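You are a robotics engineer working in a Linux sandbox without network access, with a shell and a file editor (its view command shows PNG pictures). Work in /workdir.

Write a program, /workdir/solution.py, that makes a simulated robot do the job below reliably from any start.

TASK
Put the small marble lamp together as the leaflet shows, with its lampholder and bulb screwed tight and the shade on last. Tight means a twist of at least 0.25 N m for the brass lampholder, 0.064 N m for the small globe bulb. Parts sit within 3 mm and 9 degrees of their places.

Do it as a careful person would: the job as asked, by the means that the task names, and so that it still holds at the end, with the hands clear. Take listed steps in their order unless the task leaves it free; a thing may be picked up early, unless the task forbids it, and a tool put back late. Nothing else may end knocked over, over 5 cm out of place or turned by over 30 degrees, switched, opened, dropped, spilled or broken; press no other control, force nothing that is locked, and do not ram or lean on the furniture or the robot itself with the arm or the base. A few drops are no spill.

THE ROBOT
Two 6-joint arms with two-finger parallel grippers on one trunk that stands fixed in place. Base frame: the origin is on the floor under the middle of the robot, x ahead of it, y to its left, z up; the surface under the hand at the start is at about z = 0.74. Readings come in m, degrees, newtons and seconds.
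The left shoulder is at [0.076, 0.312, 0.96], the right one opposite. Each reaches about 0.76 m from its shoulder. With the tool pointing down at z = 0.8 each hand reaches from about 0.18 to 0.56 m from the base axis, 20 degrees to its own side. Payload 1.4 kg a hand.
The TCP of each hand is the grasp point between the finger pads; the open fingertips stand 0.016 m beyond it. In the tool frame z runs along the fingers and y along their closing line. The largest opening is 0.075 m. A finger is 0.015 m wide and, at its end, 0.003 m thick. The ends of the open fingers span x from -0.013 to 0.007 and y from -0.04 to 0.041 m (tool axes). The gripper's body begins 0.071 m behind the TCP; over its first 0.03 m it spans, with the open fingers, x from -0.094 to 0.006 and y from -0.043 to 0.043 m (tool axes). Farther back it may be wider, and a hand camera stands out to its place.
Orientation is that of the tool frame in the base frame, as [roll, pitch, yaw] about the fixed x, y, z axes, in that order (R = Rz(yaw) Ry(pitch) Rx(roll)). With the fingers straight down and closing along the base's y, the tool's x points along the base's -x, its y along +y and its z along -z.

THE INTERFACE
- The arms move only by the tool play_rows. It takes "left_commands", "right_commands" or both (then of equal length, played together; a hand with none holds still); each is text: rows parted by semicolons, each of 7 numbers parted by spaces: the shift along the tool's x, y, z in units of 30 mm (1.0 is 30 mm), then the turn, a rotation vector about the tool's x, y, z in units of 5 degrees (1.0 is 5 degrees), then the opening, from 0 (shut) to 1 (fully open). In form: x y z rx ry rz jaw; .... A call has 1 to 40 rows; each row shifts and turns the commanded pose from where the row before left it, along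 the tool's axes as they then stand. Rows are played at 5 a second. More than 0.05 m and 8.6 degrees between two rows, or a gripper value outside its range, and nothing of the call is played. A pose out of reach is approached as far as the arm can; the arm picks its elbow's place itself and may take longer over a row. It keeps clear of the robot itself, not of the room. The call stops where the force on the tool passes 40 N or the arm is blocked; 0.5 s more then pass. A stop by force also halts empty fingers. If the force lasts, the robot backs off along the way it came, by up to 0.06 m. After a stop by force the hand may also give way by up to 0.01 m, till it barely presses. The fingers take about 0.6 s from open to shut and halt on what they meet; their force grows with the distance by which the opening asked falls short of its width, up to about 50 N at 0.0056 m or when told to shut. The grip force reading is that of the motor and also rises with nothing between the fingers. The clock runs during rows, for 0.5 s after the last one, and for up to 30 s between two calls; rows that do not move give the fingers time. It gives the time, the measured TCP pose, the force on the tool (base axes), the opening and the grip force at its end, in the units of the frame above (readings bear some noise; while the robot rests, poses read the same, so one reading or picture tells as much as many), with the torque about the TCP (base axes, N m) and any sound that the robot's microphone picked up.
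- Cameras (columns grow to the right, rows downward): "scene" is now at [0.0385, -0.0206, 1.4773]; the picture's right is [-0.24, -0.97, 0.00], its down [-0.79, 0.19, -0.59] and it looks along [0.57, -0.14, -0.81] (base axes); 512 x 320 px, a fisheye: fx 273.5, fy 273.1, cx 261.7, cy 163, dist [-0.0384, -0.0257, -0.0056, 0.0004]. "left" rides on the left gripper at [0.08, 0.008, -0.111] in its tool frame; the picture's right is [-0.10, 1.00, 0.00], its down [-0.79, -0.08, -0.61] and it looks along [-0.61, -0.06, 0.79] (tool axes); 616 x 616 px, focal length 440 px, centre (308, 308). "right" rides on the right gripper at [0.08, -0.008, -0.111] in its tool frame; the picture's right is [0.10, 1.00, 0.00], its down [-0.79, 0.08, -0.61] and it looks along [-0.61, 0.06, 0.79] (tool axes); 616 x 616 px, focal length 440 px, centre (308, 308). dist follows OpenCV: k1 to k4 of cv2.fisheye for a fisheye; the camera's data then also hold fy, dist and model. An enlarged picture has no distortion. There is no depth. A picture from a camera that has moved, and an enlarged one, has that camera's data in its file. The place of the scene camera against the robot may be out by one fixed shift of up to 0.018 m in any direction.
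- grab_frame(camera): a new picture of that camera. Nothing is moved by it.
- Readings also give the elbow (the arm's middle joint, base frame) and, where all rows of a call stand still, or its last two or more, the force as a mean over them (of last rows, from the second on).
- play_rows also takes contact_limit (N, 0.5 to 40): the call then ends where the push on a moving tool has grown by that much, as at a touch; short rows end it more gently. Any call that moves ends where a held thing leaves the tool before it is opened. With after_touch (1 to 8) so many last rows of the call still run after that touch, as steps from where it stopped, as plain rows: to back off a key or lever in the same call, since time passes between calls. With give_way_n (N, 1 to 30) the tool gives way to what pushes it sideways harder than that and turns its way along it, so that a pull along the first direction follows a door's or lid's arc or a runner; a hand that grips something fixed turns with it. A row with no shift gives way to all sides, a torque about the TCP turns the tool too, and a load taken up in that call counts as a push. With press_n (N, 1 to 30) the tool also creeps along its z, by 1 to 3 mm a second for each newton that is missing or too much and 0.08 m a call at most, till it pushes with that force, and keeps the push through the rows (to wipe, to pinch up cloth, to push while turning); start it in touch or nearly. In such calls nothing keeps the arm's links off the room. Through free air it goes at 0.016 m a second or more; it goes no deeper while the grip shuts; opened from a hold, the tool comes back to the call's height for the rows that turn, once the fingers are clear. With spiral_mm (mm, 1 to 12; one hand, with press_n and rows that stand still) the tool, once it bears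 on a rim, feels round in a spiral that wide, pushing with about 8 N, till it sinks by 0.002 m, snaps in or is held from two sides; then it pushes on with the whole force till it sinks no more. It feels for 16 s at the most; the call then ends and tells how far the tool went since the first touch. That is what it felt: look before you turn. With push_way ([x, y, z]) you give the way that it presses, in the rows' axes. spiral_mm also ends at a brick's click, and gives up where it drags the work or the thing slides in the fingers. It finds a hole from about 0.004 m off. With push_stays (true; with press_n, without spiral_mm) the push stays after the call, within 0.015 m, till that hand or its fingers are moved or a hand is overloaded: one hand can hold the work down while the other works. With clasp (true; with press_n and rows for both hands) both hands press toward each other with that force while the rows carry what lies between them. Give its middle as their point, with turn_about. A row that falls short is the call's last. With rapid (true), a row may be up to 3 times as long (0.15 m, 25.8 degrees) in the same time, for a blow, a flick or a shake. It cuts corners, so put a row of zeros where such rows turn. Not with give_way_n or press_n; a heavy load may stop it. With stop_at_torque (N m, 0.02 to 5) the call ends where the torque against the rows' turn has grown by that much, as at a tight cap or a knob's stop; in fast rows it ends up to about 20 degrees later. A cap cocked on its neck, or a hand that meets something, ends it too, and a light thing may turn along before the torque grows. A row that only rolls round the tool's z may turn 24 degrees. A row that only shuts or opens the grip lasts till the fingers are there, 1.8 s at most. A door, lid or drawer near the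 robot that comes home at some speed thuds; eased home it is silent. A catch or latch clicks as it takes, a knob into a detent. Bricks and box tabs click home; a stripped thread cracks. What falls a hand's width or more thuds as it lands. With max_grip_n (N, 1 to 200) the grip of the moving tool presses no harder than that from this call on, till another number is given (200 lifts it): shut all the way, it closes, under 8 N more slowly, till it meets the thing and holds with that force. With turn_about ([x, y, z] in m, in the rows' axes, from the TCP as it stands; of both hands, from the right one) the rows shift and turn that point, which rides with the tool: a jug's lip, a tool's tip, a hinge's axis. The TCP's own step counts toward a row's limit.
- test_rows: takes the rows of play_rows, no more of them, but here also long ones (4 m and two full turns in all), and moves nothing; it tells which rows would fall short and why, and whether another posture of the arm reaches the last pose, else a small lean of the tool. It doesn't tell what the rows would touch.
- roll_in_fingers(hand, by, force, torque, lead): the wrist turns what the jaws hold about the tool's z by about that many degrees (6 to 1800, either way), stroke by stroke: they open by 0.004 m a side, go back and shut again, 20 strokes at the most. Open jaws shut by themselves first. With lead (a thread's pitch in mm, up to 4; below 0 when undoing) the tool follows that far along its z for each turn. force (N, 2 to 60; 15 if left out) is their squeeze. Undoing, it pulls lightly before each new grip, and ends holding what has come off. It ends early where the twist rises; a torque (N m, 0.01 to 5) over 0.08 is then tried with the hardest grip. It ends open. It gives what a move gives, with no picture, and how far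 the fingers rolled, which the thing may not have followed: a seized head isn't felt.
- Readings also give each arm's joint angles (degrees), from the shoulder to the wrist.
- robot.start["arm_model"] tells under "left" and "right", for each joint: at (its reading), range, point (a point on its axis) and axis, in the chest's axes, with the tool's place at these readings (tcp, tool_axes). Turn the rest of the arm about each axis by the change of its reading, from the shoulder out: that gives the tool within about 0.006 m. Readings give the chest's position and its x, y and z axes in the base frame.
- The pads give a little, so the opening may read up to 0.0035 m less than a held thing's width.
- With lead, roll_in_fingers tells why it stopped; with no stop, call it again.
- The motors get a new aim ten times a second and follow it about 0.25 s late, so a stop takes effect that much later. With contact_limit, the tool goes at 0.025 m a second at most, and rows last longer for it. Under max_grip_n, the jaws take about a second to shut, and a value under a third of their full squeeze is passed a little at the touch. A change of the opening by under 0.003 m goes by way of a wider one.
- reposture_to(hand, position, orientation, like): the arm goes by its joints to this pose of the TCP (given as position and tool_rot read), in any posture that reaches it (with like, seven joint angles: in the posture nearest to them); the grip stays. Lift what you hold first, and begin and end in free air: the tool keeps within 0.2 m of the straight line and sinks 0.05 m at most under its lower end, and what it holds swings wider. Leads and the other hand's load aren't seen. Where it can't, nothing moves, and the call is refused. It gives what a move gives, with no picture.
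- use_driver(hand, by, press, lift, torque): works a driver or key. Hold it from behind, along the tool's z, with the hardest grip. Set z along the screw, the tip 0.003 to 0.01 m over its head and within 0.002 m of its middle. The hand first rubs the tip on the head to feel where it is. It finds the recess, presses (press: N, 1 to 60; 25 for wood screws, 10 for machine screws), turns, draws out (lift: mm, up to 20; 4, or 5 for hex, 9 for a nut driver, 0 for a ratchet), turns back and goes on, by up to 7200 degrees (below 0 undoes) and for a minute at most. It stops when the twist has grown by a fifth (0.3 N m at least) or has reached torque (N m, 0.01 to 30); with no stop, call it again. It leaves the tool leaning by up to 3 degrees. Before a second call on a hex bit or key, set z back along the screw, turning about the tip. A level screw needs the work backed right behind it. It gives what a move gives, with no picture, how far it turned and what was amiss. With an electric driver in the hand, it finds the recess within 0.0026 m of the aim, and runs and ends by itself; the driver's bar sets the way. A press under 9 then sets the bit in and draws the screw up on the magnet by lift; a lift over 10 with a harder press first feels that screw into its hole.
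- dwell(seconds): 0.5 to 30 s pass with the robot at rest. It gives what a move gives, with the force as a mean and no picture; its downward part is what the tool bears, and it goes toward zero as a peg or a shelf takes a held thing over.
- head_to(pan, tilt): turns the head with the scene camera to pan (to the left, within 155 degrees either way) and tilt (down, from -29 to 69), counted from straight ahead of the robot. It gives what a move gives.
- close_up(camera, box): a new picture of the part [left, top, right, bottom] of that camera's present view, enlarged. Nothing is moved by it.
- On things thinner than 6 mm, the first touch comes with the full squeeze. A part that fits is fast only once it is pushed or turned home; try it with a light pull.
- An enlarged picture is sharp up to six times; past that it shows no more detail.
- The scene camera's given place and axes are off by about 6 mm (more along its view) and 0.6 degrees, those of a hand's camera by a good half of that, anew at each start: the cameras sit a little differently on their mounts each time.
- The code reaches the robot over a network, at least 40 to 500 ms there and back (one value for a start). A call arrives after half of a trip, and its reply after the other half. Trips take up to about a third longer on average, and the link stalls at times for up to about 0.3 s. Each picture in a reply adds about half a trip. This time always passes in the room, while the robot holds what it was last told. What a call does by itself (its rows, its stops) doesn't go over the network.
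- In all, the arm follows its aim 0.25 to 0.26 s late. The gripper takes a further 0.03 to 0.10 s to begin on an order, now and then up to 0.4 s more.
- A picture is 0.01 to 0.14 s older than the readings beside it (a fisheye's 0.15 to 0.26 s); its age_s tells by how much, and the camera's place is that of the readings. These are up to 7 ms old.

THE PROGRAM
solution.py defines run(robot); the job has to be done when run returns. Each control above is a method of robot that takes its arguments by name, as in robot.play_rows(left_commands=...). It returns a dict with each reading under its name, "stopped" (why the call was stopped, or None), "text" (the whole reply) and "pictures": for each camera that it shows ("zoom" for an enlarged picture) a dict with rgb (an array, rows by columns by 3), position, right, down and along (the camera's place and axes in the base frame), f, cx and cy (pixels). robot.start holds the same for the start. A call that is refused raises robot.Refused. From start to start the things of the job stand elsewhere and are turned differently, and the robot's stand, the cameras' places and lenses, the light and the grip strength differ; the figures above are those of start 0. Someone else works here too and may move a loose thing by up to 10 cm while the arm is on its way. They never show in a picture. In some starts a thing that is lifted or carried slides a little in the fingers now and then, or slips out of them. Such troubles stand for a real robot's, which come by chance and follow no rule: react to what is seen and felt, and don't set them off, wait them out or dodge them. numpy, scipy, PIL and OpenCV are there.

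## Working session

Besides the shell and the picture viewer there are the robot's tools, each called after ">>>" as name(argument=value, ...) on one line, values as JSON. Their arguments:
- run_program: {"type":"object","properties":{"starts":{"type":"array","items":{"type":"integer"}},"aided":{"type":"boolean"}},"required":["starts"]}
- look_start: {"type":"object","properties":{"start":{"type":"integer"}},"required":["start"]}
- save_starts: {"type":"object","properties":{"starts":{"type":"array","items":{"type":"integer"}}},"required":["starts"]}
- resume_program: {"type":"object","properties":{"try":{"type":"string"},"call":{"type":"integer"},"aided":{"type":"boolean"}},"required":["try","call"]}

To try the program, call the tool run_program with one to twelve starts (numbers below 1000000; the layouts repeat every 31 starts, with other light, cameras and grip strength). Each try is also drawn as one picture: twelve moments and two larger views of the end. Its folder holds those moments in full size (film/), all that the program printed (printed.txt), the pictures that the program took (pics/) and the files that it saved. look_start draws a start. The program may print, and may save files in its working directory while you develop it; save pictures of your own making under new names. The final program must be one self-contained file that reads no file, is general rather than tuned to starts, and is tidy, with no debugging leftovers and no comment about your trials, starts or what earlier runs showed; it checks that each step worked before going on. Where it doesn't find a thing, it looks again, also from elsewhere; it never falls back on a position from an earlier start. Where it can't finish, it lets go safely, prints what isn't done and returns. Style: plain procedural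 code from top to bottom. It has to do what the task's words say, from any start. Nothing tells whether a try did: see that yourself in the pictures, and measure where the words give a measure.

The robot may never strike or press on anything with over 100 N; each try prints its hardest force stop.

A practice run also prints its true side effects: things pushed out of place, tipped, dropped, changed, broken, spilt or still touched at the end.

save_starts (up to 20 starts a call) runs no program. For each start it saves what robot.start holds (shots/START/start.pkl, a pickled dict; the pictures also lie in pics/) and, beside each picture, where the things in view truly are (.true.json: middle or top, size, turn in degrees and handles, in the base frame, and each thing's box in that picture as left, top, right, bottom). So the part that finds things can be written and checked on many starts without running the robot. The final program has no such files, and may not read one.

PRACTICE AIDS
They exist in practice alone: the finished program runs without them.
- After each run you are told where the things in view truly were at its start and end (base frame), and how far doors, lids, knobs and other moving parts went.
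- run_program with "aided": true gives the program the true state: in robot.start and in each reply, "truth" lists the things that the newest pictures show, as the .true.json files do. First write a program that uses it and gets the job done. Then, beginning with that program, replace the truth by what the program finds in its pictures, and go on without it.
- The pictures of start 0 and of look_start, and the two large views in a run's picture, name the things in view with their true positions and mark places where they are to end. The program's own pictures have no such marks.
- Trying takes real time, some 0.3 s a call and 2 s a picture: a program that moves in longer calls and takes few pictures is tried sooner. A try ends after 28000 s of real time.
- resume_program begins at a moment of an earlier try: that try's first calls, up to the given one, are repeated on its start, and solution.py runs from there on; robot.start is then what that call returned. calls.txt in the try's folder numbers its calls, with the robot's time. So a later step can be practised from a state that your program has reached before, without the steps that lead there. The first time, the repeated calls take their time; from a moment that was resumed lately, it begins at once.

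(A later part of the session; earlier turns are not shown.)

```bash
cd /workdir; cat src/10_base.py src/15_parts.py src/20_shapes.py
```

```text
"""Put the small marble lamp together with two soft arms, guided by model fits in the cameras' pictures.

Poses are 4 x 4 matrices in metres. A twist is [shift, rotation vector] about a given point.
The origin of a part is the middle of its underside.
"""
import cv2
import numpy as np
from scipy.spatial import ConvexHull
from scipy.spatial.transform import Rotation

MM = 0.001
DEG = np.pi / 180
TABLE = 0.74
UP = np.array([0.0, 0.0, 1.0])
HANDS = ("left", "right")
SIDE = {"left": 1, "right": -1}
OTHER = {"left": "right", "right": "left"}


# ---------------------------------------------------------------- poses

def rot(vector):
    return cv2.Rodrigues(np.asarray(vector, float))[0]


def rotvec(R):
    return Rotation.from_matrix(R).as_rotvec()


def pose(p=(0, 0, 0), R=np.eye(3)):
    T = np.eye(4)
    T[:3, :3], T[:3, 3] = R, p
    return T


def upright(p, yaw=0.0):
    return pose(p, rot(UP * yaw))


def inv(T):
    return pose(-T[:3, :3].T @ T[:3, 3], T[:3, :3].T)


def apply(T, points):
    return np.asarray(points, float) @ T[:3, :3].T + T[:3, 3]


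def raised(T, height):
    return pose(UP * height) @ T


def twisted(T, twist, about):
    R = rot(twist[3:])
    return pose(about + twist[:3] - R @ about, R) @ T


def twist_between(A, B, about):
    """The twist that takes pose A to pose B."""
    D = B @ inv(A)
    return np.r_[apply(D, about) - about, rotvec(D[:3, :3])]


def yaw_of(T):
    return np.arctan2(-T[0, 1], T[1, 1])


def lean_of(T):
    return np.arccos(np.clip(T[2, 2], -1, 1))


def wrap(angle, period=2 * np.pi):
    return (angle + period / 2) % period - period / 2


def unit(v):
    return v / (np.linalg.norm(v, axis=-1, keepdims=True) + 1e-12)


def tool_axes(yaw, slant):
    """Fingers closing level, pointing toward the heading yaw, slanted away from straight down."""
    return rot(UP * yaw) @ np.diag([-1.0, 1.0, -1.0]) @ rot([0, -slant, 0])


# ---------------------------------------------------------------- the lamp

ORDER = ["taper", "band", "green", "band", "green", "band", "flared", "holder", "bulb", "shade"]
EXTRAS = ["leaflet", "foot", "tray", "ring"]

# Heights over the table at which each part's underside ends up, and at which it first meets the lamp.
ROD_TOP = 0.191
SEAT = np.array([24, 84, 89, 103, 108, 122, 127, 177, 199, 199]) * MM
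ENTRY = [ROD_TOP] * 8 + [0.215, 0.263]

# Sizes in millimetres, forces in newtons, angles in degrees. A grasp lays a point of the tool (pad) on a
# point of the part (spot). Pivot is how far a picture may turn the part between the fingers.
TIP = (6, 0, 16)
PARTS = {kind: dict(zip(("height", "width", "alike", "weight", "force", "pivot", "pad", "spot"), row)) for kind, row in {
    "taper": (60, 40, 90, 2.8, 50, 3.0, TIP, (0, 0, 46)),
    "band": (5, 38, 90, 0.5, 30, 0.5, TIP, (-2, 0, -3.5)),
    "green": (14, 36, 90, 0.4, 30, 2.0, TIP, (0, 0, 3)),
    "flared": (50, 50, 90, 2.2, 50, 3.0, TIP, (2, 0, 36)),
    "holder": (38, 42, 15, 1.5, 35, 3.0, TIP, (1, 0, 24.5)),
    "bulb": (64, 40, 15, 0.2, 20, 0.3, (-1, 0, 5), (0, 0, 44)),
    "shade": (90, 3, 120, 0.6, 25, 3.0, TIP, (12, 74, 68)),
}.items()}

# Length and pitch of the threads, and the twist (N m, beyond that of running free) at which they are left.
THREADS = {"holder": {"length": 5.5 * MM, "pitch": 1.25 * MM, "tight": 0.31},
           "bulb": {"length": 8.7 * MM, "pitch": 2.8 * MM, "tight": 0.14}}
RELAY_COST = 12



# ---------------------------------------------------------------- shapes (given in millimetres)

def solid(points_mm, seen=True, hides=True):
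    """A convex piece: its face planes, and its edges with the normals of the two faces at each."""
    points = np.asarray(points_mm, float) * MM
    hull = ConvexHull(points)
    normals = hull.equations[:, :3]
    edges = [[*points[np.delete(hull.simplices[i], k)], normals[i], normals[j]]
             for i, around in enumerate(hull.neighbors) for k, j in enumerate(around)
             if seen and i < j and normals[i] @ normals[j] < 0.99999]
    middle = (points.min(0) + points.max(0)) / 2
    return {"points": points, "planes": np.unique(hull.equations.round(7), axis=0), "hides": hides,
            "edges": np.array(edges).reshape(-1, 4, 3), "middle": middle,
            "radius": np.linalg.norm(points - middle, axis=1).max()}


def square(*levels, **kind):
    """A piece of square section from (width, height) levels."""
    return solid([(a * w / 2, b * w / 2, z) for w, z in levels for a in (-1, 1) for b in (-1, 1)], **kind)


def turned(*levels, **kind):
    """A round piece from (diameter, height) levels."""
    angles = np.arange(32) * np.pi / 16
    return solid([(d / 2 * np.cos(a), d / 2 * np.sin(a), z) for d, z in levels for a in angles], **kind)


def box(xs, ys, zs, **kind):
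    return solid([(x, y, z) for x in xs for y in ys for z in zs], **kind)


def mark(section, width, z):
    """The outline of a hole or ring on a level face."""
    return section((width, z), (width - 0.1, z + 0.01), hides=False)


def wire(*points_mm):
    """A line that shows from every side."""
    points = np.asarray(points_mm, float) * MM
    return {"points": points, "hides": False, "edges": np.array([[a, b, UP, -UP] for a, b in zip(points, points[1:])])}


def lifted(shape, height):
    return [solid((piece["points"] + UP * height) / MM, len(piece["edges"]) > 0, piece["hides"]) for piece in shape]


def block(below, above, height):
    return [square((below, 0), (above, height)), mark(square, 13.3, height), mark(square, 13.3, -0.01)]


def shade_shape():
    wall = [solid([(r * np.cos(a), r * np.sin(a), z) for a in (k * np.pi / 8 - 0.02, (k + 1) * np.pi / 8 + 0.02)
                   for r in (72, 74.5) for z in (0, 89)], seen=False) for k in range(16)]
    return wall + [turned((150, 0), (150, 90), hides=False), mark(turned, 58, 3), mark(turned, 46, 3)]


SHAPES = {
    "foot": [square((130, 0), (130, 24)), square((12, 24), (12, 172), (9, 176)), turned((7.8, 176), (7.8, 190))],
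    "taper": block(52, 36, 60),
    "band": block(38, 38, 5),
    "green": block(36, 36, 14),
    "flared": block(36, 50, 50),
    "holder": [turned((31, 0), (31, 19)), turned((56, 19), (56, 22)), turned((43, 22), (43, 38)),
               mark(turned, 15.3, 38)],
    "bulb": [turned((10, 0), (14, 2), (14, 15)),
             turned((15, 15), *[(40 * np.cos(a * DEG), 44 + 20 * np.sin(a * DEG)) for a in range(-24, 89, 14)])],
    "shade": shade_shape(),
    "ring": [turned((52, 0), (52, 15)), mark(turned, 15, 15)],
    "tray": [box((-35, 35), (-105, 105), (0, 5))] + [box((-25, 25), (y - 11, y + 11), (5, 15)) for y in (-70, 0, 70)],
    "leaflet": [solid([(x, y, z) for y in (-210, 210) for x, z in ((-96, 2), (40, 265), (96, 0))])],
}
DOT = [(-45, 0, 24.5)]
SPOKES = [(r * np.cos(a), r * np.sin(a), 2) for a in np.arange(3) * 120 * DEG for r in range(32, 71, 2)]
```

```bash
cd /workdir; cat src/80_job.py
```

```text
# ---------------------------------------------------------------- handling the parts

def holds(arm, kind):
    return abs(arm["opening"] / MM + 1.5 - PARTS[kind]["width"]) < 5 and arm["opening"] > 0.4 * MM


def check_hold(arm, kind):
    if not holds(arm, kind):
        raise RuntimeError(f"the {kind} isn't between the fingers")


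def check_look(w, arm, focus, **options):
    if not look(w, arm, focus, **options):
        raise RuntimeError(f"the {focus['kind']}{' or the held part' if arm['held'] else ''} isn't where it should be")


def close_on(w, arm, part):
    set_jaw(w, arm, 0, max_grip_n=PARTS[part["kind"]]["force"])
    check_hold(arm, part["kind"])
    arm["held"] = part


def grip_pose(part, grasp):
    """The tool's pose for a grasp, with the fingertips kept off the table."""
    T = part["T"] @ grasp
    return raised(T, max(0, TABLE + 0.5 * MM - apply(T, np.array(TIP) * MM)[2]))


def take(w):
    """Grip the next part, and lift it unless it is on the lamp already. Returns the arm."""
    kind = ORDER[w["done"]]
    parts = [part for part in things_of(w, kind) if on_lamp(w, part)] or things_of(w, kind)
    if not parts:
        raise RuntimeError(f"the {kind} isn't in sight")
    cost, arm, grasp, part = min(((*best_grasp(w, part, part["T"]), part) for part in parts), key=lambda entry: entry[0])
    if np.isinf(cost):
        raise RuntimeError(f"no hand can take the {kind}")
    w["tried"].append((arm["name"], part["T"] @ grasp))
    park(w, w[OTHER[arm["name"]]])
    arm["jaw"] = open_width(kind)
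    travel(w, arm, raised(grip_pose(part, grasp), hover_height(kind)))
    check_look(w, arm, part)
    settle(w, arm, raised(grip_pose(part, grasp), hover_height(kind) - 0.015), 2 * MM)
    if lower(w, arm, raised(grip_pose(part, grasp), 3 * MM), 0.012, force=6) > 4 * MM:
        raise RuntimeError(f"the hand can't get down to the {kind}")
    check_look(w, arm, part)
    settle(w, arm, grip_pose(part, grasp))
    close_on(w, arm, part)
    arm["grip"], arm["load"], arm["aim"] = inv(true_pose(arm)) @ part["T"], PARTS[kind]["weight"], arm["read"]
    if not on_lamp(w, part):
        lift(w, arm, 0.04)
        check_hold(arm, kind)
    return arm


def put_down(w, arm):
    part, spot = arm["held"], best_spot(w, arm)
    travel(w, arm, raised(spot @ inv(arm["grip"]), 0.03))
    look(w, arm, part, from_head=True)
    settle(w, arm, raised(spot @ inv(arm["grip"]), 0.015), 2 * MM)
    lower(w, arm, raised(spot @ inv(arm["grip"]), -0.01), 0.004, guided=True, force=3.5)
    bear_down(w, arm, 0.3)
    let_go(w, arm, open_width(part["kind"]))
    part["T"] = upright([*part["T"][:2, 3], TABLE], yaw_of(part["T"]))
    lift(w, arm, hover_height(part["kind"]))


def tool_for(w, arm, yaw, height):
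    """Where the tool must be for the held part to stand on the lamp's axis."""
    return w["lamp"]["T"] @ upright(UP * height, yaw) @ inv(arm["grip"])


def line_up(w, arm, yaw):
    """Hold the part over the lamp, looking and correcting till a new look changes nothing."""
    entry = ENTRY[w["done"]]
    travel(w, arm, tool_for(w, arm, yaw, entry + 0.022))
    for count in range(4):
        check_hold(arm, arm["held"]["kind"])
        before = arm["held"]["T"][:3, 3]
        check_look(w, arm, w["lamp"], from_head=True)
        change = np.linalg.norm(arm["held"]["T"][:3, 3] - before)
        settle(w, arm, tool_for(w, arm, yaw, entry + 0.007), 1.3 * MM)
        if count and change < 1.5 * MM:
            return


def rub_round(w, arm, yaw, radius):
    """Keep the held part pressed on what it has caught on, and take it once round the lamp's axis with a wiggle."""
    middle = reading_for(arm, tool_for(w, arm, yaw, height_of(arm["held"])))
    middle[2, 3], about = arm["aim"][2, 3], arm["held"]["T"][:3, 3]
    angles = np.arange(13) * np.pi / 6
    move(w, arm, [twisted(middle, radius * np.array([np.cos(a), np.sin(a), 0, 0, 0, 12 * np.sin(2 * a)]), about)
                  for a in angles] + [middle])


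def slide_on(w, arm, yaw):
    """Lower the held part onto the lamp, as far as it goes without turning."""
    step, kind = w["done"], arm["held"]["kind"]
    rest = SEAT[step] + (THREADS[kind]["length"] if kind in THREADS else drop_of(step, inv(arm["grip"])))
    for height, stride, guided in ((ENTRY[step] - 0.008, 0.004, False), (ENTRY[step] - 0.03, 0.007, True),
                                   (rest + 0.006, 0.016, True), (0, 0.004, True)):
        goal, radii = tool_for(w, arm, yaw, max(height, rest - 1 * MM)), list(np.arange(2.5, 9, 0.7) * MM)
        while lower(w, arm, goal, stride, guided) > 4 * MM:
            if not radii:
                raise RuntimeError(f"the {kind} doesn't go down")
            rub_round(w, arm, yaw, radii.pop(0))


def grip_anew(w, arm, yaw, first, height):
    """Open the fingers, swing them back round the part to the start of a stroke, and close them."""
    part = arm["held"]
    let_go(w, arm, open_width(part["kind"]) - 0.004)
    move(w, arm, [reading_for(arm, tool_for(w, arm, turn, height)) for turn in [*np.linspace(yaw, first, 13), first]])
    settle(w, arm, tool_for(w, arm, first, height), 2.5 * MM)
    close_on(w, arm, part)


def screw_in(w, arm, yaw):
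    """Turn the held part clockwise, notch by notch and stroke by stroke, till the twist says that it is tight."""
    part, seat = arm["held"], SEAT[w["done"]]
    thread, height = THREADS[part["kind"]], min(height_of(part), seat + THREADS[part["kind"]]["length"])
    first, last = best_stroke(w, arm, yaw)
    twists = [0.05] * 5
    while min(twists[-2:]) < min(np.median(twists), 0.2) + thread["tight"]:
        if height < seat - 1.5 * thread["pitch"]:
            raise RuntimeError(f"the {part['kind']} doesn't get tight")
        if yaw < last + 2 * DEG:
            grip_anew(w, arm, yaw, first, max(height, seat))
            yaw = first
        angle = min(yaw - last, NOTCH if twists[-1] < np.median(twists) + 0.09 else 3 * DEG)
        yaw, height, arm["load"] = yaw - angle, height - thread["pitch"] * angle / (2 * np.pi), -1.0
        move(w, arm, [reading_for(arm, tool_for(w, arm, yaw, max(height, seat)))])
        twists.append(arm["twist"])


def leave(w, arm, yaw):
    """Let go of the part on the lamp, see where it sits, and take the hand away."""
    part = arm["held"]
    if part["kind"] not in THREADS:
        bear_down(w, arm, 0.5)
    let_go(w, arm, open_width(part["kind"]))
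    part["T"] = w["lamp"]["T"] @ upright(UP * SEAT[w["done"]], yaw)
    rise_clear(w, arm)
    check_look(w, arm, part, from_head=True)


def rise_clear(w, arm):
    """Go straight up, till the hand and its load are above what stands near."""
    now = true_pose(arm)[:3, 3]
    tops = [top_of(thing) for thing in things_but(w, arm["held"]) if np.linalg.norm(thing["T"][:2, 3] - now[:2]) < 0.11]
    lowest = min(now[2] - 0.02, arm["held"]["T"][2, 3] if arm["held"] else np.inf)
    if lowest < max(tops + [TABLE + 0.02]) + 0.01:
        lift(w, arm, max(tops + [TABLE + 0.02]) + 0.015 - lowest)


def seated_part(w):
    """The part of the present step, if it has been seen in its place on the lamp."""
    for part in things_of(w, ORDER[w["done"]]):
        if on_lamp(w, part) and abs(height_of(part) - SEAT[w["done"]]) < 2.5 * MM and lean_of(part["T"]) < 5 * DEG:
            return part
    return None


def fit_part(w):
    """Bring the next part from wherever it is to its place on the lamp."""
    kind, arm = ORDER[w["done"]], next((w[hand] for hand in HANDS if w[hand]["held"]), None)
    if arm or kind in THREADS or not seated_part(w):
        arm = arm or take(w)
        for _ in range(2):
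            if best_yaw(w, arm) is None and not on_lamp(w, arm["held"]):
                put_down(w, arm)
                arm = take(w)
        if on_lamp(w, arm["held"]):
            yaw = yaw_of(inv(w["lamp"]["T"]) @ arm["held"]["T"])
            yaw -= wrap(yaw, PARTS[kind]["alike"] * DEG)
        else:
            yaw = best_yaw(w, arm)
            if yaw is None:
                raise RuntimeError(f"no hand can bring the {kind} to the lamp")
            line_up(w, arm, yaw)
        slide_on(w, arm, yaw)
        if kind in THREADS:
            screw_in(w, arm, yaw)
        leave(w, arm, yaw)
    part = seated_part(w)
    if not part:
        raise RuntimeError(f"the {kind} doesn't sit right")
    w["things"] = things_but(w, part)
    w["lamp"]["shape"] = w["lamp"]["shape"] + lifted(part["shape"], SEAT[w["done"]])
    w["done"], w["tried"] = w["done"] + 1, []


# ---------------------------------------------------------------- the job

def back_off(w):
    """After a trouble: open the fingers unless they carry a part clear of the lamp, and take the arms away."""
    for arm in (w[hand] for hand in HANDS):
        part = arm["held"]
        if part and (on_lamp(w, part) or not holds(arm, part["kind"])):
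            w["things"] = things_but(w, part)
            let_go(w, arm, open_width(part["kind"]))
        elif not part and arm["jaw"] == 0:
            let_go(w, arm, arm["opening"] + 0.022)
        rise_clear(w, arm)
    for hand in HANDS:
        park(w, w[hand])


def new_world(robot):
    w = {"robot": robot, "things": [], "scene": np.eye(4), "lamp": {"shape": SHAPES["foot"]}, "done": 0, "tried": []}
    for hand in HANDS:
        w[hand] = new_arm(hand, robot.start)
    robot.head_to(pan=0, tilt=60)
    return w


def assemble(w):
    """Go on with the lamp from wherever things stand."""
    back_off(w)
    survey(w)
    for hand in HANDS[::-1]:
        if not w[hand]["calibrated"]:
            park(w, w[OTHER[hand]])
            calibrate(w, w[hand])
    while w["done"] < len(ORDER):
        fit_part(w)


def run(robot):
    w = new_world(robot)
    troubles = []
    while w["done"] < len(ORDER) and troubles.count(w["done"]) < 6:
        try:
            assemble(w)
        except (RuntimeError, robot.Refused) as trouble:
            print(f"Step {w['done'] + 1}: {trouble}.")
            troubles.append(w["done"])
    back_off(w)
    print("The lamp is put together." if w["done"] == len(ORDER) else f"Not fitted: {', '.join(ORDER[w['done']:])}.")
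```

```bash
cd /workdir; cat src/30_vision.py src/35_find.py
```

```text
# ---------------------------------------------------------------- fitting shapes to pictures

def camera_pose(picture):
    axes = np.array([picture["right"], picture["down"], picture["along"]]).T
    return pose(picture["position"], Rotation.from_matrix(axes).as_matrix())


def make_view(picture, correction):
    rgb = np.asarray(picture["rgb"], np.float32)
    mix = np.array([[0.33, 0.34, 0.33], [1.0, -1.0, 0.0], [0.5, 0.5, -1.0]], np.float32)
    read = camera_pose(picture)
    return {"rgb": rgb, "read": read, "T": correction @ read, "f": picture["f"], "fingers": [],
            "c": np.array([picture["cx"], picture["cy"]]) - 0.5,
            "tone": cv2.GaussianBlur(rgb @ mix.T, (0, 0), 0.8), "level": cv2.blur(rgb.mean(2), (21, 21)) + 25}


def project(view, points):
    local = apply(inv(view["T"]), points)
    return view["c"] + view["f"] * local[..., :2] / np.maximum(local[..., 2:], 1e-3)


def sample(image, pixels):
    pixels = pixels.astype(np.float32)
    return cv2.remap(image, pixels[..., 0], pixels[..., 1], cv2.INTER_LINEAR, borderMode=cv2.BORDER_REPLICATE)


def in_picture(view, pixels, border=3):
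    return ((pixels > border) & (pixels < np.array(view["rgb"].shape[1::-1]) - border)).all(-1)


def hidden(eye, points, bodies):
    """Which of the points lie behind a piece of one of the bodies."""
    out = np.zeros(len(points), bool)
    for body in bodies:
        back = inv(body["T"])
        start = apply(back, points)
        way = apply(back, eye) - start
        along = unit(way)
        for piece in body["shape"]:
            if not piece["hides"]:
                continue
            off = piece["middle"] - start
            near = np.flatnonzero(~out & ((off ** 2).sum(1) - (off * along).sum(1) ** 2 < piece["radius"] ** 2))
            if not len(near):
                continue
            height = start[near] @ piece["planes"][:, :3].T + piece["planes"][:, 3] + 0.15 * MM
            rate = way[near] @ piece["planes"][:, :3].T + 1e-12
            cut = -height / rate
            out[near] = np.where(rate < 0, cut, 0).max(1).clip(0) < np.where(rate > 0, cut, 1).min(1).clip(None, 1)
    return out


def outline(view, body, bodies, spacing=5.0):
    """Points on the body's visible edges, about spacing pixels apart, and the edges' directions."""
    edges = np.concatenate([piece["edges"] for piece in body["shape"]])
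    eye = view["T"][:3, 3]
    sight = unit(apply(inv(body["T"]), eye) - edges[:, 0])
    first, second = (sight * edges[:, 2]).sum(1), (sight * edges[:, 3]).sum(1)
    crease = ((edges[:, 2] * edges[:, 3]).sum(1) < 0.8) & (np.minimum(first, second) > 0.05)
    edges = edges[(first * second < 0) | crease]
    a, b = apply(body["T"], edges[:, 0]), apply(body["T"], edges[:, 1])
    length = np.linalg.norm(project(view, a) - project(view, b), axis=1).clip(1e-6, 3000)
    ends = np.cumsum(length)
    marks = np.arange(spacing / 2, length.sum(), spacing)
    k = np.searchsorted(ends, marks).clip(0, len(ends) - 1)
    points = b[k] + (a[k] - b[k]) * ((ends[k] - marks) / length[k])[:, None]
    keep = in_picture(view, project(view, points))
    keep[keep] = ~hidden(np.zeros(3), apply(inv(view["T"]), points[keep]), view["fingers"])
    keep[keep] = ~hidden(eye, points[keep], [body] + [other for other in bodies if other is not body])
    return points[keep], unit(b - a)[k][keep]


def edge_pixels(view, points, ways):
    pixels = project(view, points)
    along = unit(project(view, points + ways * 1e-4) - pixels)
    return pixels, along, along[:, ::-1] * [1, -1]


def edge_offsets(view, pixels, along, across, reach):
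    """For each model edge point: how far off the likeliest picture edge lies, and how clear it is (0 to 1)."""
    steps = np.arange(-int(2 * reach) - 3, int(2 * reach) + 4)
    line = pixels[:, None] + steps[None, :, None] * across[:, None]
    strips = [sample(view["tone"], line + s * along[:, None]) for s in (-2, 0, 2)]
    mean = sum(strips) / 3
    slope = np.linalg.norm(mean[:, 2:] - mean[:, :-2], axis=2) / 2
    askew = np.linalg.norm(strips[2] - strips[0], axis=2)[:, 2:-2] / 4
    before, here, after = slope[:, :-2], slope[:, 1:-1], slope[:, 2:]
    strength = here / sample(view["level"], line[:, 2:-2])
    clear = strength ** 2 / (strength ** 2 + 0.03 ** 2) * (here >= before) * (here > after) * (askew < 0.5 * here)
    best = (clear * strength ** 0.3 * np.exp(-0.5 * (steps[2:-2] / reach) ** 2)).argmax(1)
    at = np.arange(len(pixels)), best
    fine = 0.5 * (after[at] - before[at]) / np.maximum(2 * here[at] - before[at] - after[at], 1e-6)
    return steps[2:-2][best] + fine.clip(-0.5, 0.5), clear[at]


def edge_field(tone, level, blur):
    """Edge strength as a two-channel picture: cosine and sine of twice the edge's angle."""
    gx, gy = (cv2.Sobel(tone, cv2.CV_32F, *order) / (8 * level[..., None]) for order in ((1, 0), (0, 1)))
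    xx, yy, xy = (gx * gx).sum(2), (gy * gy).sum(2), (gx * gy).sum(2)
    scale = cv2.dilate(xx + yy, np.ones((5, 5), np.uint8)) + 0.03 ** 2
    return cv2.GaussianBlur(np.dstack([(xx - yy) / scale, 2 * xy / scale]), (0, 0), blur)


def best_shift(view, points, ways, reach):
    """The shift in the picture, up to reach pixels, that lays the model's edges best on the picture's."""
    reach = int(min(reach, 200) / 2) + 1
    if "field" not in view:
        view["field"] = np.pad(edge_field(view["tone"], view["level"], 2.0)[::2, ::2], ((102, 102), (102, 102), (0, 0)))
    pixels, _, across = edge_pixels(view, points, ways)
    score = np.zeros((2 * reach + 1, 2 * reach + 1), np.float32)
    for (u, v), (nx, ny) in zip(np.round(pixels / 2).astype(int) + 102, across.tolist()):
        window = view["field"][v - reach:v + reach + 1, u - reach:u + reach + 1]
        score += window[..., 0] * (nx * nx - ny * ny) + window[..., 1] * (2 * nx * ny)
    far = np.linspace(-1, 1, 2 * reach + 1) ** 2
    score *= 1 - 0.12 * (far[:, None] + far)
    v, u = np.unravel_index(score.argmax(), score.shape)
    return score[v, u] / (len(points) + 5), 2.0 * np.array([u - reach, v - reach])


def firmness(shift, turn, axes=np.eye(3)):
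    """Information matrix of a twist known to within these spreads (mm, degrees) along the given axes."""
    spread = np.r_[np.broadcast_to(shift, 3) * MM, np.broadcast_to(turn, 3) * DEG]
    both = np.kron(np.eye(2), axes)
    return both @ np.diag(spread ** -2.0) @ both.T


def support(view, body, bodies):
    """The share of the body's visible outline that the picture bears out, and the number of points on it."""
    points, ways = outline(view, body, bodies)
    if len(points) < 5:
        return 0.0, 0
    slack = max(1.3, 0.5 * MM * view["f"] / np.linalg.norm(points.mean(0) - view["T"][:3, 3]))
    offset, clear = edge_offsets(view, *edge_pixels(view, points, ways), slack)
    return float(np.mean(np.minimum(2 * clear, 1) * (np.abs(offset) < slack))), len(points)


def adjust(views, bodies, screens, ties, about, reaches=(6, 4, 3, 2, 1.5)):
    """Move cameras and bodies till the bodies' edges lie on the pictures' edges.

    Each tie (thing, anchor, start, information) lets a camera or body move, and draws it toward its
    start pose, which rides with the anchor if there is one. Screens only hide what lies behind them.
    Returns the covariance of the tied things' twists.
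    """
    slot = {id(tie[0]): slice(6 * k, 6 * k + 6) for k, tie in enumerate(ties)}
    size = 6 * len(ties)
    prior = np.zeros((size, size))
    for thing, anchor, _, information in ties:
        rows = np.eye(size)[slot[id(thing)]] - (0 if anchor is None else np.eye(size)[slot[id(anchor)]])
        prior += rows.T @ information @ rows
    for reach in reaches:
        rows, offsets, weights, slacks = [np.zeros((0, size))], [[]], [[]], [[]]
        for view in views:
            for body in bodies:
                points, ways = outline(view, body, bodies + screens)
                if not len(points):
                    continue
                pixels, along, across = edge_pixels(view, points, ways)
                local = apply(inv(view["T"]), points)
                scale = view["f"] / local[:, 2]
                slack = np.maximum(1, 0.25 * MM * scale)
                offset, clear = edge_offsets(view, pixels, along, across, max(reach, 1.5 * slack.mean()))
                push = np.c_[across, -(across * local[:, :2]).sum(1) / local[:, 2]] @ view["T"][:3, :3].T
                push = np.c_[push, np.cross(points - about, push)] * scale[:, None]
                row = np.zeros((len(points), size))
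                for thing, sign in ((body, 1), (view, -1)):
                    if id(thing) in slot:
                        row[:, slot[id(thing)]] = sign * push
                rows.append(row)
                offsets.append(offset)
                weights.append(clear / (1.5 * slack) ** 2)
                slacks.append(slack)
        J, offset, weight, slack = (np.concatenate(part) for part in (rows, offsets, weights, slacks))
        moved = np.concatenate([twist_between(start, thing["T"], about) for thing, _, start, _ in ties])
        step = np.zeros(size)
        for width in (1.0, 0.7, 0.5, 0.4, 0.4):
            w = weight / (1 + ((offset - J @ step) / (width * np.maximum(reach, 2 * slack))) ** 2) ** 2
            normal = prior + (J.T * w) @ J
            step = np.linalg.solve(normal, J.T @ (w * offset) - prior @ moved)
        for thing, _, _, _ in ties:
            thing["T"] = twisted(thing["T"], step[slot[id(thing)]], about)
    return np.linalg.inv(normal)


def swing_camera(view, bodies, screens, angle):
    """Coarsely turn the camera, by up to this angle, so that the bodies show where the picture has them."""
    start, tries = view["T"], []
    for roll in np.arange(-int(angle / (2 * DEG)), int(angle / (2 * DEG)) + 1) * 2 * DEG:
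        view["T"] = start @ upright([0, 0, 0], roll)
        points, ways = (np.concatenate(part) for part in zip(*[outline(view, b, bodies + screens, 8) for b in bodies]))
        if len(points):
            score, shift = best_shift(view, points, ways, angle * view["f"])
            tries.append((score * (1 - 0.1 * (roll / angle) ** 2), view["T"], project(view, points).mean(0), shift))
    view["T"] = start
    if tries:
        _, T, middle, shift = max(tries, key=lambda entry: entry[0])
        was, now = (unit(np.r_[pixel - view["c"], view["f"]]) for pixel in (middle, middle + shift))
        view["T"] = T @ pose(R=rot(np.cross(now, was)))



# ---------------------------------------------------------------- finding things on the table

COLOUR = {"leaflet": "paper", "foot": "white", "shade": "linen", "tray": "yellow", "holder": "brass", "ring": "yellow",
          "taper": "white", "flared": "white", "bulb": "white", "green": "green", "band": "brass"}
YAWS = {"leaflet": np.arange(-28, 29, 4), "tray": np.arange(-90, 90, 6), "foot": np.arange(-45, 45, 5),
        "shade": [0], "holder": [0], "ring": [0], "bulb": [0]}
FLAT = 0.01


def mosaic(views):
    """One wide view from enlarged pictures that the scene camera took from the same place."""
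    f, size = 900.0, (1500, 720)
    rgb = np.zeros((*size[::-1], 3), np.float32)
    for view in sorted(views, key=lambda v: v["f"]):
        scale = f / view["f"]
        warp = np.c_[np.eye(2) * scale, np.array(size) / 2 - 0.5 - scale * view["c"]]
        inside = cv2.warpAffine(np.ones(view["rgb"].shape[:2], np.float32), warp, size) > 0.999
        rgb[inside] = cv2.warpAffine(view["rgb"], warp, size)[inside]
    read = views[0]["read"]
    picture = {"rgb": rgb, "position": read[:3, 3], "right": read[:3, 0], "down": read[:3, 1], "along": read[:3, 2],
               "f": f, "cx": size[0] / 2, "cy": size[1] / 2}
    return make_view(picture, views[0]["T"] @ inv(read))


def table_grid(step):
    x, y = np.meshgrid(np.arange(0.13, 0.86, step), np.arange(-0.6, 0.6, step), indexing="ij")
    return np.dstack([x, y, np.full_like(x, TABLE)])


def table_colour(view):
    pixels = project(view, table_grid(0.01)[8:45, 20:-20])
    return np.median(sample(view["rgb"], pixels)[in_picture(view, pixels)], axis=0)


def colour_masks(view, table):
    """Which pixels show which material, judged against the table's colour."""
    r, g, b = np.moveaxis(np.log((cv2.GaussianBlur(view["rgb"], (0, 0), 1) + 4) / (table + 4)), 2, 0)
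    red, yellow = r - g, g - b
    return {"white": (red < -0.07) & (red > -0.25) & (yellow < -0.08) & (g > -0.1),
            "paper": (red < -0.07) & (g > 0.3),
            "linen": (red < -0.035) & (red > -0.14) & (yellow > -0.03) & (yellow < 0.13) & (g > 0),
            "yellow": (yellow > 0.12) & (g > -0.1),
            "brass": (yellow > 0.29) & (g > -0.3),
            "green": (red < -0.23) & (g > -1)}


def silhouette(view, bodies):
    mask = np.zeros(view["rgb"].shape[:2], np.uint8)
    for body in bodies:
        for piece in body["shape"]:
            points = apply(body["T"], piece["points"])
            if piece["hides"] and apply(inv(view["T"]), points)[:, 2].min() > 0.01:
                cv2.fillConvexPoly(mask, cv2.convexHull(project(view, points).round().astype(np.int32)), 1)
    return mask


def grown(mask, pixels):
    return cv2.dilate(mask, np.ones((2 * pixels + 1, 2 * pixels + 1), np.uint8)) > 0


def middle_of(body):
    points = np.concatenate([piece["points"] for piece in body["shape"]])
    return apply(body["T"], (points.min(0) + points.max(0)) / 2)


def width_of(body):
    return max(np.ptp(piece["points"][:, 1]) for piece in body["shape"])


def top_of(body):
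    return max(apply(body["T"], piece["points"])[:, 2].max() for piece in body["shape"])


def height_of(body):
    return body["T"][2, 3] - TABLE


def slid(view, T, point, shift):
    """The pose moved on its level so that this point of it shifts by so many pixels."""
    ray = view["T"][:3, :3] @ np.r_[project(view, point) + shift - view["c"], view["f"]]
    eye = view["T"][:3, 3]
    return pose(eye + ray * (point[2] - eye[2]) / ray[2] - point) @ T


def coloured(view, body, screens, colours):
    """The share of the body's visible patch that has its colour; a hidden body passes."""
    inside = (silhouette(view, [body]) > 0) & ~grown(silhouette(view, screens), 2)
    return ((inside & colours[COLOUR[body["kind"]]]).sum() + 20) / (inside.sum() + 20)


def likeness(view, body, screens, colour):
    """How well both the edges and the coloured patch bear the body out (0 to 1)."""
    free = ~grown(silhouette(view, screens), 3)
    inside = silhouette(view, [body])
    patch = colour & free & grown(inside, int(0.012 * view["f"]))
    inside = (inside > 0) & free
    return support(view, body, screens)[0] * (patch & inside).sum() / ((patch | inside).sum() + 60)


def lay_on(view, body, screens, turns, reach):
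    """Slide the body on its level by up to reach, trying these turns, till it lies best on the picture's edges."""
    middle, tries = middle_of(body), []
    pixels = reach * view["f"] / np.linalg.norm(middle - view["T"][:3, 3])
    for turn in turns:
        T = twisted(body["T"], np.r_[0, 0, 0, UP * turn], middle)
        points, ways = outline(view, dict(body, T=T), screens)
        if len(points):
            score, shift = best_shift(view, points, ways, pixels)
            tries.append((score, slid(view, T, points.mean(0), shift)))
    if tries:
        body["T"] = max(tries, key=lambda entry: entry[0])[1]
        level = firmness([10, 10, FLAT], [FLAT, FLAT, 8 if len(turns) > 1 else FLAT])
        adjust([view], [body], screens, [(body, None, body["T"], level)], middle_of(body))


def candidates(view, kind, colour, count):
    """Places on the table with the most of that colour where such a thing would show."""
    points = max((piece["points"] for piece in SHAPES[kind]), key=lambda p: np.ptp(p[:, 1]))
    width, grid = min(np.ptp(points[:, 1]), 0.15), table_grid(0.004)
    pixels = project(view, grid + UP * points[:, 2].mean())
    share = cv2.GaussianBlur(sample(colour.astype(np.float32), pixels) * in_picture(view, pixels), (0, 0), width / 0.012)
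    places = []
    while len(places) < count and share.max() > 0.15:
        places.append(grid[np.unravel_index(share.argmax(), share.shape)])
        share[np.linalg.norm(grid - places[-1], axis=2) < 0.8 * width] = 0
    return places


def find(view, colours, kind, shape, known):
    """The best match for a thing of this kind that the known things don't explain, with its likeness."""
    colour = colours[COLOUR[kind]] & ~grown(silhouette(view, known), 3)
    _, patches, sizes, _ = cv2.connectedComponentsWithStats(colour.astype(np.uint8))
    largest = 8 * silhouette(view, [{"shape": shape, "T": upright([0.4, 0, TABLE])}]).sum()
    colour &= (sizes[:, cv2.CC_STAT_AREA] < largest)[patches]
    best = {"likeness": 0}
    for place in candidates(view, kind, colour, 6):
        thing = {"kind": kind, "shape": shape, "T": upright(place)}
        for reach in (0.12, 0.03) if kind in ("leaflet", "tray", "shade", "foot") else (0.03,):
            thing["T"] = upright(thing["T"][:3, 3])
            lay_on(view, thing, known, np.array(YAWS.get(kind, range(-45, 45, 9))) * DEG, reach)
        thing["likeness"] = likeness(view, thing, known, colour)
        best = max(best, thing, key=lambda entry: entry["likeness"])
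    return best
```

```bash
cd /workdir; cat src/40_arm.py src/50_motion.py
```

```text
# ---------------------------------------------------------------- the arm's geometry

JOINT_LOW = np.array([-148, -88, 2, -88, -88, -118]) * DEG
JOINT_HIGH = np.array([148, 118, 175, 88, 88, 118]) * DEG


def joints_for(hand, T):
    """Joint angles for tool poses, the points (base, shoulder, elbow, wrist, hand's root) and the joints' axes."""
    p, x, z = T[..., :3, 3], T[..., :3, 0], T[..., :3, 2]
    base = np.array([0.06, 0.3 * SIDE[hand], 0.96]) + 0 * p
    root = p - 0.044 * x - 0.1663 * z
    out = unit((root - base) * [1, 1, 0])
    side = np.cross(UP, out)
    swing = (z * side).sum(-1)
    link = unit(z - swing[..., None] * side)
    wrist, shoulder = root - 0.074 * link, base + 0.02 * out
    ahead, above = ((wrist - shoulder) * out).sum(-1), (wrist - shoulder)[..., 2]
    span, upper, fore = np.hypot(ahead, above), 0.264, np.hypot(0.245, 0.06)
    lift = np.arctan2(ahead, above) - np.arccos(np.clip((upper ** 2 + span ** 2 - fore ** 2) / (2 * upper * span), -1, 1))
    bend = np.arccos(np.clip((span ** 2 - upper ** 2 - fore ** 2) / (2 * upper * fore), -1, 1)) + np.arctan2(0.06, 0.245)
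    pitch = wrap(np.arctan2((link * out).sum(-1), link[..., 2]) - lift - bend)
    hinge = np.cross(link, side)
    roll = np.arctan2((np.cross(-hinge, x) * z).sum(-1), -(hinge * x).sum(-1))
    elbow = shoulder + upper * (np.sin(lift)[..., None] * out + np.cos(lift)[..., None] * UP)
    angles = np.stack([np.arctan2(out[..., 1], out[..., 0]), lift, bend, pitch, np.arcsin(swing.clip(-1, 1)), roll], -1)
    return angles, np.stack([base, shoulder, elbow, wrist, root, root], -2), np.stack([UP + 0 * p, side, side, side, hinge, z], -2)


def joint_room(hand, T):
    """How far the nearest joint is from its end, or the elbow from being stretched out."""
    angles = joints_for(hand, T)[0]
    return np.minimum(np.minimum(angles - JOINT_LOW, JOINT_HIGH - angles).min(-1), (angles[..., 2] - 24 * DEG) / 2)


def finger_shape(side):
    levels = [(17, -7, 4), (-14, -31, 10), (-38, -44, 20), (-71, -94, 28)]
    return [solid([(x, side * y, z) for z, far, thick in pair for x in (far, 7) for y in (-0.3, thick)])
            for pair in zip(levels, levels[1:])]


def finger_lines(side):
    """A finger's outline as the hand's own camera sees it."""
    return [wire(*[(6, side * y, z) for y, z in ((0.5, 16), (2, 16), (3, 13.7), (8.6, -14), (18.7, -38))]),
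            wire((-5.5, 0, 15.2), (-13, 0, 7.5), (-27, 0, -11), (-40, 0, -35))]


FINGERS = [finger_shape(1), finger_shape(-1)]
FINGER_LINES = [finger_lines(1), finger_lines(-1)]
PALM = [box((-94, 6), (-50, 50), (-100, -56)), box((-76, -12), (-32, 32), (-200, -100))]
STICK = [box((-12, 78), (-12, 12), (-126, -112)), box((74, 102), (-20, 20), (-135, -107))]
LINKS = [[square((70, -35), (70, length + 35))] for length in (264, 252, 74)]
CAMERA = np.array([0.08, 0, -0.111])


def fingers_at(T, opening, shapes=FINGERS):
    return [{"shape": shape, "T": T @ pose([0, side * opening / 2, 0])} for shape, side in zip(shapes, (1, -1))]


def hand_bodies(T, opening):
    return [{"shape": PALM, "T": T}] + fingers_at(T, opening)


def arm_bodies(hand, T, opening):
    _, points, axes = joints_for(hand, T)
    ways = unit(points[2:5] - points[1:4])
    links = [{"shape": shape, "T": pose(p, np.c_[np.cross(axes[1], z), axes[1], z])}
             for shape, p, z in zip(LINKS, points[1:4], ways)]
    return hand_bodies(T, opening) + [{"shape": STICK, "T": T}] + links


def hand_balls(opening):
    """Balls (x, y, z, radius) that fill the hand, in the tool's frame."""
    fingers = [(x, side * (opening / MM / 2 + r), z, r) for side in (1, -1)
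               for z, far, r, n in ((14, -5, 2, 3), (5, -13, 2.7, 4), (-6, -20, 3.6, 4), (-18, -27, 5, 4),
                                    (-32, -32, 8, 3), (-50, -70, 12, 4)) for x in np.linspace(6 - r, far, n)]
    palm = [(x, y, -80, 18) for x in (-10, -44, -78) for y in (-36, -12, 12, 36)]
    body = [(-44, 0, z, 40) for z in (-110, -140, -170)]
    camera = [(x, 0, -119, 10) for x in (10, 30, 50, 70)] + [(88, y, -121, 15) for y in (-8, 8)]
    return np.array(fingers + palm + body + camera) * MM


def clearance(centres, radii, bodies):
    """For each set of balls, the least gap to the bodies; gaps over 5 cm aren't told apart."""
    gaps = np.full(centres.shape[:-1], 0.05) + radii
    for body in bodies:
        local = apply(inv(body["T"]), centres)
        for piece in body["shape"]:
            if piece["hides"]:
                near = ((local - piece["middle"]) ** 2).sum(-1) < (piece["radius"] + gaps) ** 2
                planes = piece["planes"]
                gaps[near] = np.minimum(gaps[near], (local[near] @ planes[:, :3].T + planes[:, 3]).max(-1))
    return (gaps - radii).min(-1)


def room(hand, poses, balls, bodies):
    """The arm's gap to the bodies at each pose; below zero also where it can't get there."""
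    poses = np.asarray(poses)
    points = joints_for(hand, poses)[1]
    links = [points[:, k] + share * (points[:, k + 1] - points[:, k]) for k, share in
             ((1, 0.7), (2, 0), (2, 0.25), (2, 0.5), (2, 0.75), (3, 0), (3, 0.5))]
    centres = np.concatenate([poses[:, None, :3, 3] + balls[:, :3] @ poses[:, :3, :3].transpose(0, 2, 1),
                              np.stack(links, 1)], 1)
    radii = np.r_[balls[:, 3], np.full(len(links), 0.045)]
    bulky = radii > 0.009
    table = (centres[:, bulky, 2] - radii[bulky]).min(1) - TABLE
    trunk = (np.hypot((centres[..., 0] - 0.13).clip(0), (centres[..., 2] - 0.84).clip(0)) - radii).min(1) - 0.04
    camera = poses[:, :3, 3] + poses[:, :3, :3] @ CAMERA
    upper_arm = points[:, 1:2] + np.linspace(-0.4, 1, 15)[:, None] * (points[:, 2:3] - points[:, 1:2])
    own = np.linalg.norm(upper_arm - camera[:, None], axis=2).min(1) - 0.075
    gap = np.minimum(clearance(centres, radii, bodies), table)
    return np.where((joint_room(hand, poses) > 0) & (trunk > 0) & (own > 0), gap, -1.0)


def jacobian(hand, T, about):
    _, points, axes = joints_for(hand, T)
    return np.vstack([np.cross(axes, about - points).T, axes.T])


def error_model(hand, T, load, about):
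    """The twist about a point that each unknown error of the arm gives to its camera.

    The errors are: joint offsets, joint scales, joint sag under weight, the place of the whole arm,
    a remainder that holds only near the present pose and, last, the camera's place on the hand.
    """
    def shifted(point, axes=np.eye(3)):
        return np.block([[axes, np.cross(axes.T, about - point).T], [np.zeros((3, 3)), axes]])

    angles, points, axes = joints_for(hand, T)
    J = jacobian(hand, T, about)
    weights = [(15, points[1:3].mean(0)), (10, points[2:4].mean(0)), (4.5, points[3:5].mean(0)), (4, points[4]),
               (7, apply(T, [-0.042, 0, -0.085])), (load, T[:3, 3])]
    torques = [sum(np.cross(at - points[j], -UP * weight) @ axes[j] for weight, at in weights[j - 1:]) for j in range(1, 5)]
    return np.hstack([J, J * (angles - [0, 0.4, 1.8, 0.6, 0, 0]), J[:, 1:5] * torques, shifted(points[0]),
                      shifted(T[:3, 3]), shifted(apply(T, CAMERA), T[:3, :3])])


ERROR_SPREAD = np.r_[[2.2 * DEG] * 6, [0.6 * DEG] * 6, np.array([0.1, 0.1, 0.6, 1]) * DEG,
                     np.array([15, 15, 6]) * MM, np.array([0.4, 0.4, 0.8]) * DEG,
                     [1.2 * MM] * 3, [0.3 * DEG] * 3, [4 * MM] * 3, [0.45 * DEG] * 3]
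NEARBY, MOUNT = slice(-12, -6), slice(-6, None)


# ---------------------------------------------------------------- moving

FULL_OPENING = 0.075
JOINT_STIFFNESS = np.array([80.0, 80.0, 80.0, 10.0, 10.0, 10.0])
JOINT_FRICTION = np.array([0.2, 0.35, 0.35, 0.05, 0.03, 0.03])


def read_pose(reply, hand):
    turn = Rotation.from_euler("xyz", reply[hand + "_tool_rot"], degrees=True)
    return pose(reply[hand + "_position"], turn.as_matrix())


def new_arm(hand, reply):
    """An arm's state. Its aim is where it should read; its command also makes up for the load that it bears."""
    T = read_pose(reply, hand)
    return {"name": hand, "read": T, "aim": T, "command": T, "opening": reply[hand + "_opening"], "jaw": FULL_OPENING,
            "held": None, "load": 0.0, "twist": 0.0, "stopped": False, "calibrated": False,
            "errors": np.zeros(len(ERROR_SPREAD)), "doubt": np.diag(ERROR_SPREAD ** 2)}


def true_pose(arm, read=None):
    """Where the tool really is when it reads so, as far as the pictures have taught."""
    read = arm["read"] if read is None else read
    twist = error_model(arm["name"], read, arm["load"], read[:3, 3])[:, :-6] @ arm["errors"][:-6]
    return twisted(read, twist, read[:3, 3])


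def reading_for(arm, T):
    read = T
    for _ in range(3):
        read = read @ inv(true_pose(arm, read)) @ T
    return read


def take_readings(arm, reply):
    read = read_pose(reply, arm["name"])
    moved = twist_between(arm["read"], read, read[:3, 3])
    keep = np.ones(len(ERROR_SPREAD))
    keep[NEARBY] = np.exp(-np.linalg.norm(moved[:3]) / 0.3 - np.linalg.norm(moved[3:]) - 0.005)
    arm["errors"] = arm["errors"] * keep
    arm["doubt"] = arm["doubt"] * np.outer(keep, keep) + np.diag((1 - keep ** 2) * ERROR_SPREAD ** 2)
    arm["read"], arm["opening"], arm["twist"] = read, reply[arm["name"] + "_opening"], reply[arm["name"] + "_torque"][2]
    if arm["held"]:
        arm["held"]["T"] = true_pose(arm) @ arm["grip"]


def load_point(arm, T):
    return middle_of(dict(arm["held"], T=T @ arm["grip"])) if arm["held"] else T[:3, 3]


def command_for(arm, aim):
    torques = jacobian(arm["name"], aim, load_point(arm, aim))[2] * arm["load"]
    return twisted(aim, jacobian(arm["name"], aim, aim[:3, 3]) @ (torques / JOINT_STIFFNESS), aim[:3, 3])


def felt(arm):
    """The force and torque on the tool beyond its load, from how far the soft joints are off their command."""
    hand, read = arm["name"], arm["read"]
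    J = jacobian(hand, read, load_point(arm, read))
    torques = JOINT_STIFFNESS * (joints_for(hand, read)[0] - joints_for(hand, arm["command"])[0]) + J[2] * arm["load"]
    weighted = J / JOINT_FRICTION ** 2
    return np.linalg.solve(weighted @ J.T + np.diag(np.array([3, 3, 5, 0.15, 0.15, 0.5]) ** -2), weighted @ torques)


def rows_to(arm, commands):
    """Rows in whole tenths of a millimetre and of a degree, and the command that they add up to."""
    rows, now = [], arm["command"]
    for goal in commands:
        way = inv(now) @ goal
        count = int(max(np.linalg.norm(way[:3, 3]) / 0.04, np.linalg.norm(rotvec(way[:3, :3])) / (8 * DEG))) + 1
        for left in range(count, 0, -1):
            way = inv(now) @ goal
            shift, turn = (way[:3, 3] / left).round(4), (rotvec(way[:3, :3]) / left / DEG).round(1)
            rows.append(" ".join(f"{number:.5f}" for number in (*(shift / 0.03), *(turn / 5), arm["jaw"] / FULL_OPENING)))
            now = now @ pose(shift, rot(turn * DEG))
    return rows, now


def play(w, arm, aims, **options):
    """Take the arm through these aims. Returns why it stopped short, if it did."""
    rows, command = rows_to(arm, [command_for(arm, aim) for aim in aims])
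    for first in range(0, len(rows), 40):
        reply = w["robot"].play_rows(**{arm["name"] + "_commands": ";".join(rows[first:first + 40])}, **options)
        for hand in HANDS:
            take_readings(w[hand], reply)
        if reply["stopped"] or "out of reach" in reply["text"]:
            arm["aim"], arm["command"], arm["stopped"] = arm["read"], arm["read"], True
            return reply["stopped"] or "out of reach"
    arm["aim"], arm["command"] = aims[-1], command
    return None


def move(w, arm, aims, **options):
    stop = play(w, arm, aims, **options)
    if stop:
        raise RuntimeError(f"the {arm['name']} arm stopped: {stop}")


def way_to(arm, goal):
    now = true_pose(arm)
    return twist_between(now, goal, now[:3, 3])


def steer(w, arm, twist):
    """Shift the aim by what it takes to move the real tool by this twist."""
    now, count = true_pose(arm), int(np.linalg.norm(twist[:3]) / 0.015) + 1
    move(w, arm, [reading_for(arm, twisted(now, twist * (k + 1) / count, now[:3, 3])) @ inv(arm["read"]) @ arm["aim"]
                  for k in range(count)])


def settle(w, arm, goal, within=0.9 * MM):
    """In free air, work off what friction leaves between the tool and its goal."""
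    for gain in (1.0, 0.9, 0.7, 0.7, 0.5, 0.5):
        way = way_to(arm, goal)
        if np.linalg.norm(way[:3]) < within and np.linalg.norm(way[3:]) < within / 0.075:
            return
        steer(w, arm, gain * way)


def lower(w, arm, goal, step, guided=False, force=2.5):
    """Go straight down to the goal, or till the tool rests on something. Returns the height that is left.

    A guided tool is held on its line by what it carries, so it isn't steered sideways.
    """
    for _ in range(int(-way_to(arm, goal)[2] / step) + 12):
        way = way_to(arm, goal)
        if way[2] > -0.5 * MM or felt(arm)[2] > force:
            break
        twist = way * (0 if guided else 0.6)
        twist[2] = max(way[2] - 0.5 * MM, -step)
        steer(w, arm, twist)
    return -way_to(arm, goal)[2]


def lift(w, arm, height):
    steer(w, arm, np.r_[UP * height, 0, 0, 0])


def set_jaw(w, arm, opening, **options):
    arm["jaw"] = float(np.clip(opening, 0, FULL_OPENING))
    move(w, arm, [arm["aim"]] * 2, **options)


def bear_down(w, arm, force):
    """Leave the held part's weight to what it rests on, and press it down lightly."""
    arm["load"] = -force
    move(w, arm, [arm["read"]])


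def let_go(w, arm, opening):
    """Stop pushing but keep any twist, so that nothing is turned back, and open the fingers."""
    arm["held"], arm["load"], arm["aim"] = None, 0.0, pose(arm["read"][:3, 3], arm["aim"][:3, :3])
    set_jaw(w, arm, opening)


def find_command(w, arm):
    """After a stop the command is only roughly known: it lies midway between where the arm rests coming from either side."""
    aim, about, lags = arm["aim"], arm["aim"][:3, 3], []
    for side in (1, -1):
        away = twisted(aim, jacobian(arm["name"], aim, about) @ np.array([1, 1, -1, 2, 2, 2]) * side * DEG, about)
        move(w, arm, [away, away, aim, aim])
        lags.append(twist_between(aim, arm["read"], about))
    arm["aim"], arm["command"] = (twisted(T, np.mean(lags, axis=0), about) for T in (aim, arm["command"]))
    arm["stopped"] = False


def stance_of(hand, T):
    """A pose as bearing, distance and height from the arm's base, heading against that bearing, and slant."""
    out, heading = T[:3, 3] - [0.06, 0.3 * SIDE[hand], 0], yaw_of(T)
    bearing = np.arctan2(out[1], out[0])
    slant = np.arctan2(T[:2, 2] @ [np.cos(heading), np.sin(heading)], -T[2, 2])
    return np.array([bearing, np.hypot(*out[:2]), out[2], wrap(heading - bearing), slant])


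def pose_at(hand, stance):
    bearing, distance, height, heading, slant = stance
    place = [0.06 + distance * np.cos(bearing), 0.3 * SIDE[hand] + distance * np.sin(bearing), height]
    return pose(place, tool_axes(bearing + heading, slant))


def things_but(w, *apart):
    return [thing for thing in w["things"] if not any(thing is one for one in apart)]


def obstacles(w, arm):
    other = w[OTHER[arm["name"]]]
    return things_but(w, arm["held"]) + arm_bodies(other["name"], true_pose(other), other["opening"])


def load_balls(kind, grip):
    points = np.concatenate([piece["points"] for piece in SHAPES[kind] if piece["hides"]])
    points = points[::len(points) // 40 + 1]
    points = np.r_[points, (points + points.mean(0) * [0, 0, 1]) / 2, points * [0, 0, 1]]
    return np.c_[apply(grip, points), np.full(len(points), 4 * MM)]


def detours(start, end):
    """Lists of stances to pass on the way: none, ones over the top, and scattered ones."""
    found = [[]]
    for height in np.arange(max(start[2], end[2]), 1.2, 0.035):
        for distance in (1.0, 0.45, 0.36, 0.28):
            for calm in (1.0, 0.4):
                found.append([[s[0], min(s[1], distance), height, s[3] * calm, s[4] * calm + (1 - calm) * 45 * DEG]
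                              for s in (start, end)])
    scatter = np.random.default_rng(0).normal(size=(150, 2, 5)) * [8 * DEG, 0.05, 0.08, 20 * DEG, 12 * DEG]
    scatter[..., 2] = np.abs(scatter[..., 2])
    return found + list(scatter + [start, end])


def route(w, arm, goal):
    """Poses along a short way to the goal that keeps well clear of things and of the joints' ends."""
    hand, bodies = arm["name"], obstacles(w, arm)
    balls = hand_balls(max(arm["opening"], arm["jaw"]))
    if arm["held"]:
        balls = np.r_[balls, load_balls(arm["held"]["kind"], arm["grip"])]
    start, end = stance_of(hand, true_pose(arm)), stance_of(hand, goal)
    stride = np.array([3 * DEG, 0.02, 0.02, 5 * DEG, 5 * DEG]) * (0.8 if arm["held"] else 1.1)
    best = (np.inf, None)
    for detour in detours(start, end):
        stances = np.array([start, *detour, end])
        marks = np.r_[0, np.cumsum(np.abs(np.diff(stances, axis=0) / stride).max(1) + 1e-6)]
        if marks[-1] + 3 > best[0]:
            continue
        steps = np.linspace(0, marks[-1], int(marks[-1]) + 2)
        poses = np.array([pose_at(hand, stance) for stance in np.array([np.interp(steps, marks, s) for s in stances.T]).T])
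        joints = joint_room(hand, poses)
        if joints.min() < min(joints[0], joints[-1], 9 * DEG) - 1 * DEG:
            continue
        gaps = room(hand, poses, balls, bodies)
        gaps[:2], gaps[-1] = gaps[:2].clip(0), max(gaps[-1], 0)
        wanted = np.minimum(np.minimum(gaps[0] + 0.004 * steps, gaps[-1] + 0.004 * steps[::-1]), 0.035)
        if (gaps >= np.minimum(wanted / 2, 0.012) - 0.002).all():
            best = min(best, (marks[-1] + (wanted - gaps).max() / (0.4 * MM), poses), key=lambda entry: entry[0])
    if best[1] is None:
        raise RuntimeError(f"the {hand} arm has no free way")
    return [*best[1][1:-1], goal]


def travel(w, arm, goal):
    aims = [reading_for(arm, T) for T in route(w, arm, goal)]
    move(w, arm, aims + aims[-1:])


def park(w, arm):
    side = SIDE[arm["name"]]
    goal = pose([0.17, 0.56 * side, 0.98], tool_axes(50 * DEG * side, 20 * DEG))
    if np.linalg.norm(way_to(arm, goal)[:3]) > 0.04:
        travel(w, arm, goal)
    if arm["stopped"]:
        find_command(w, arm)
```

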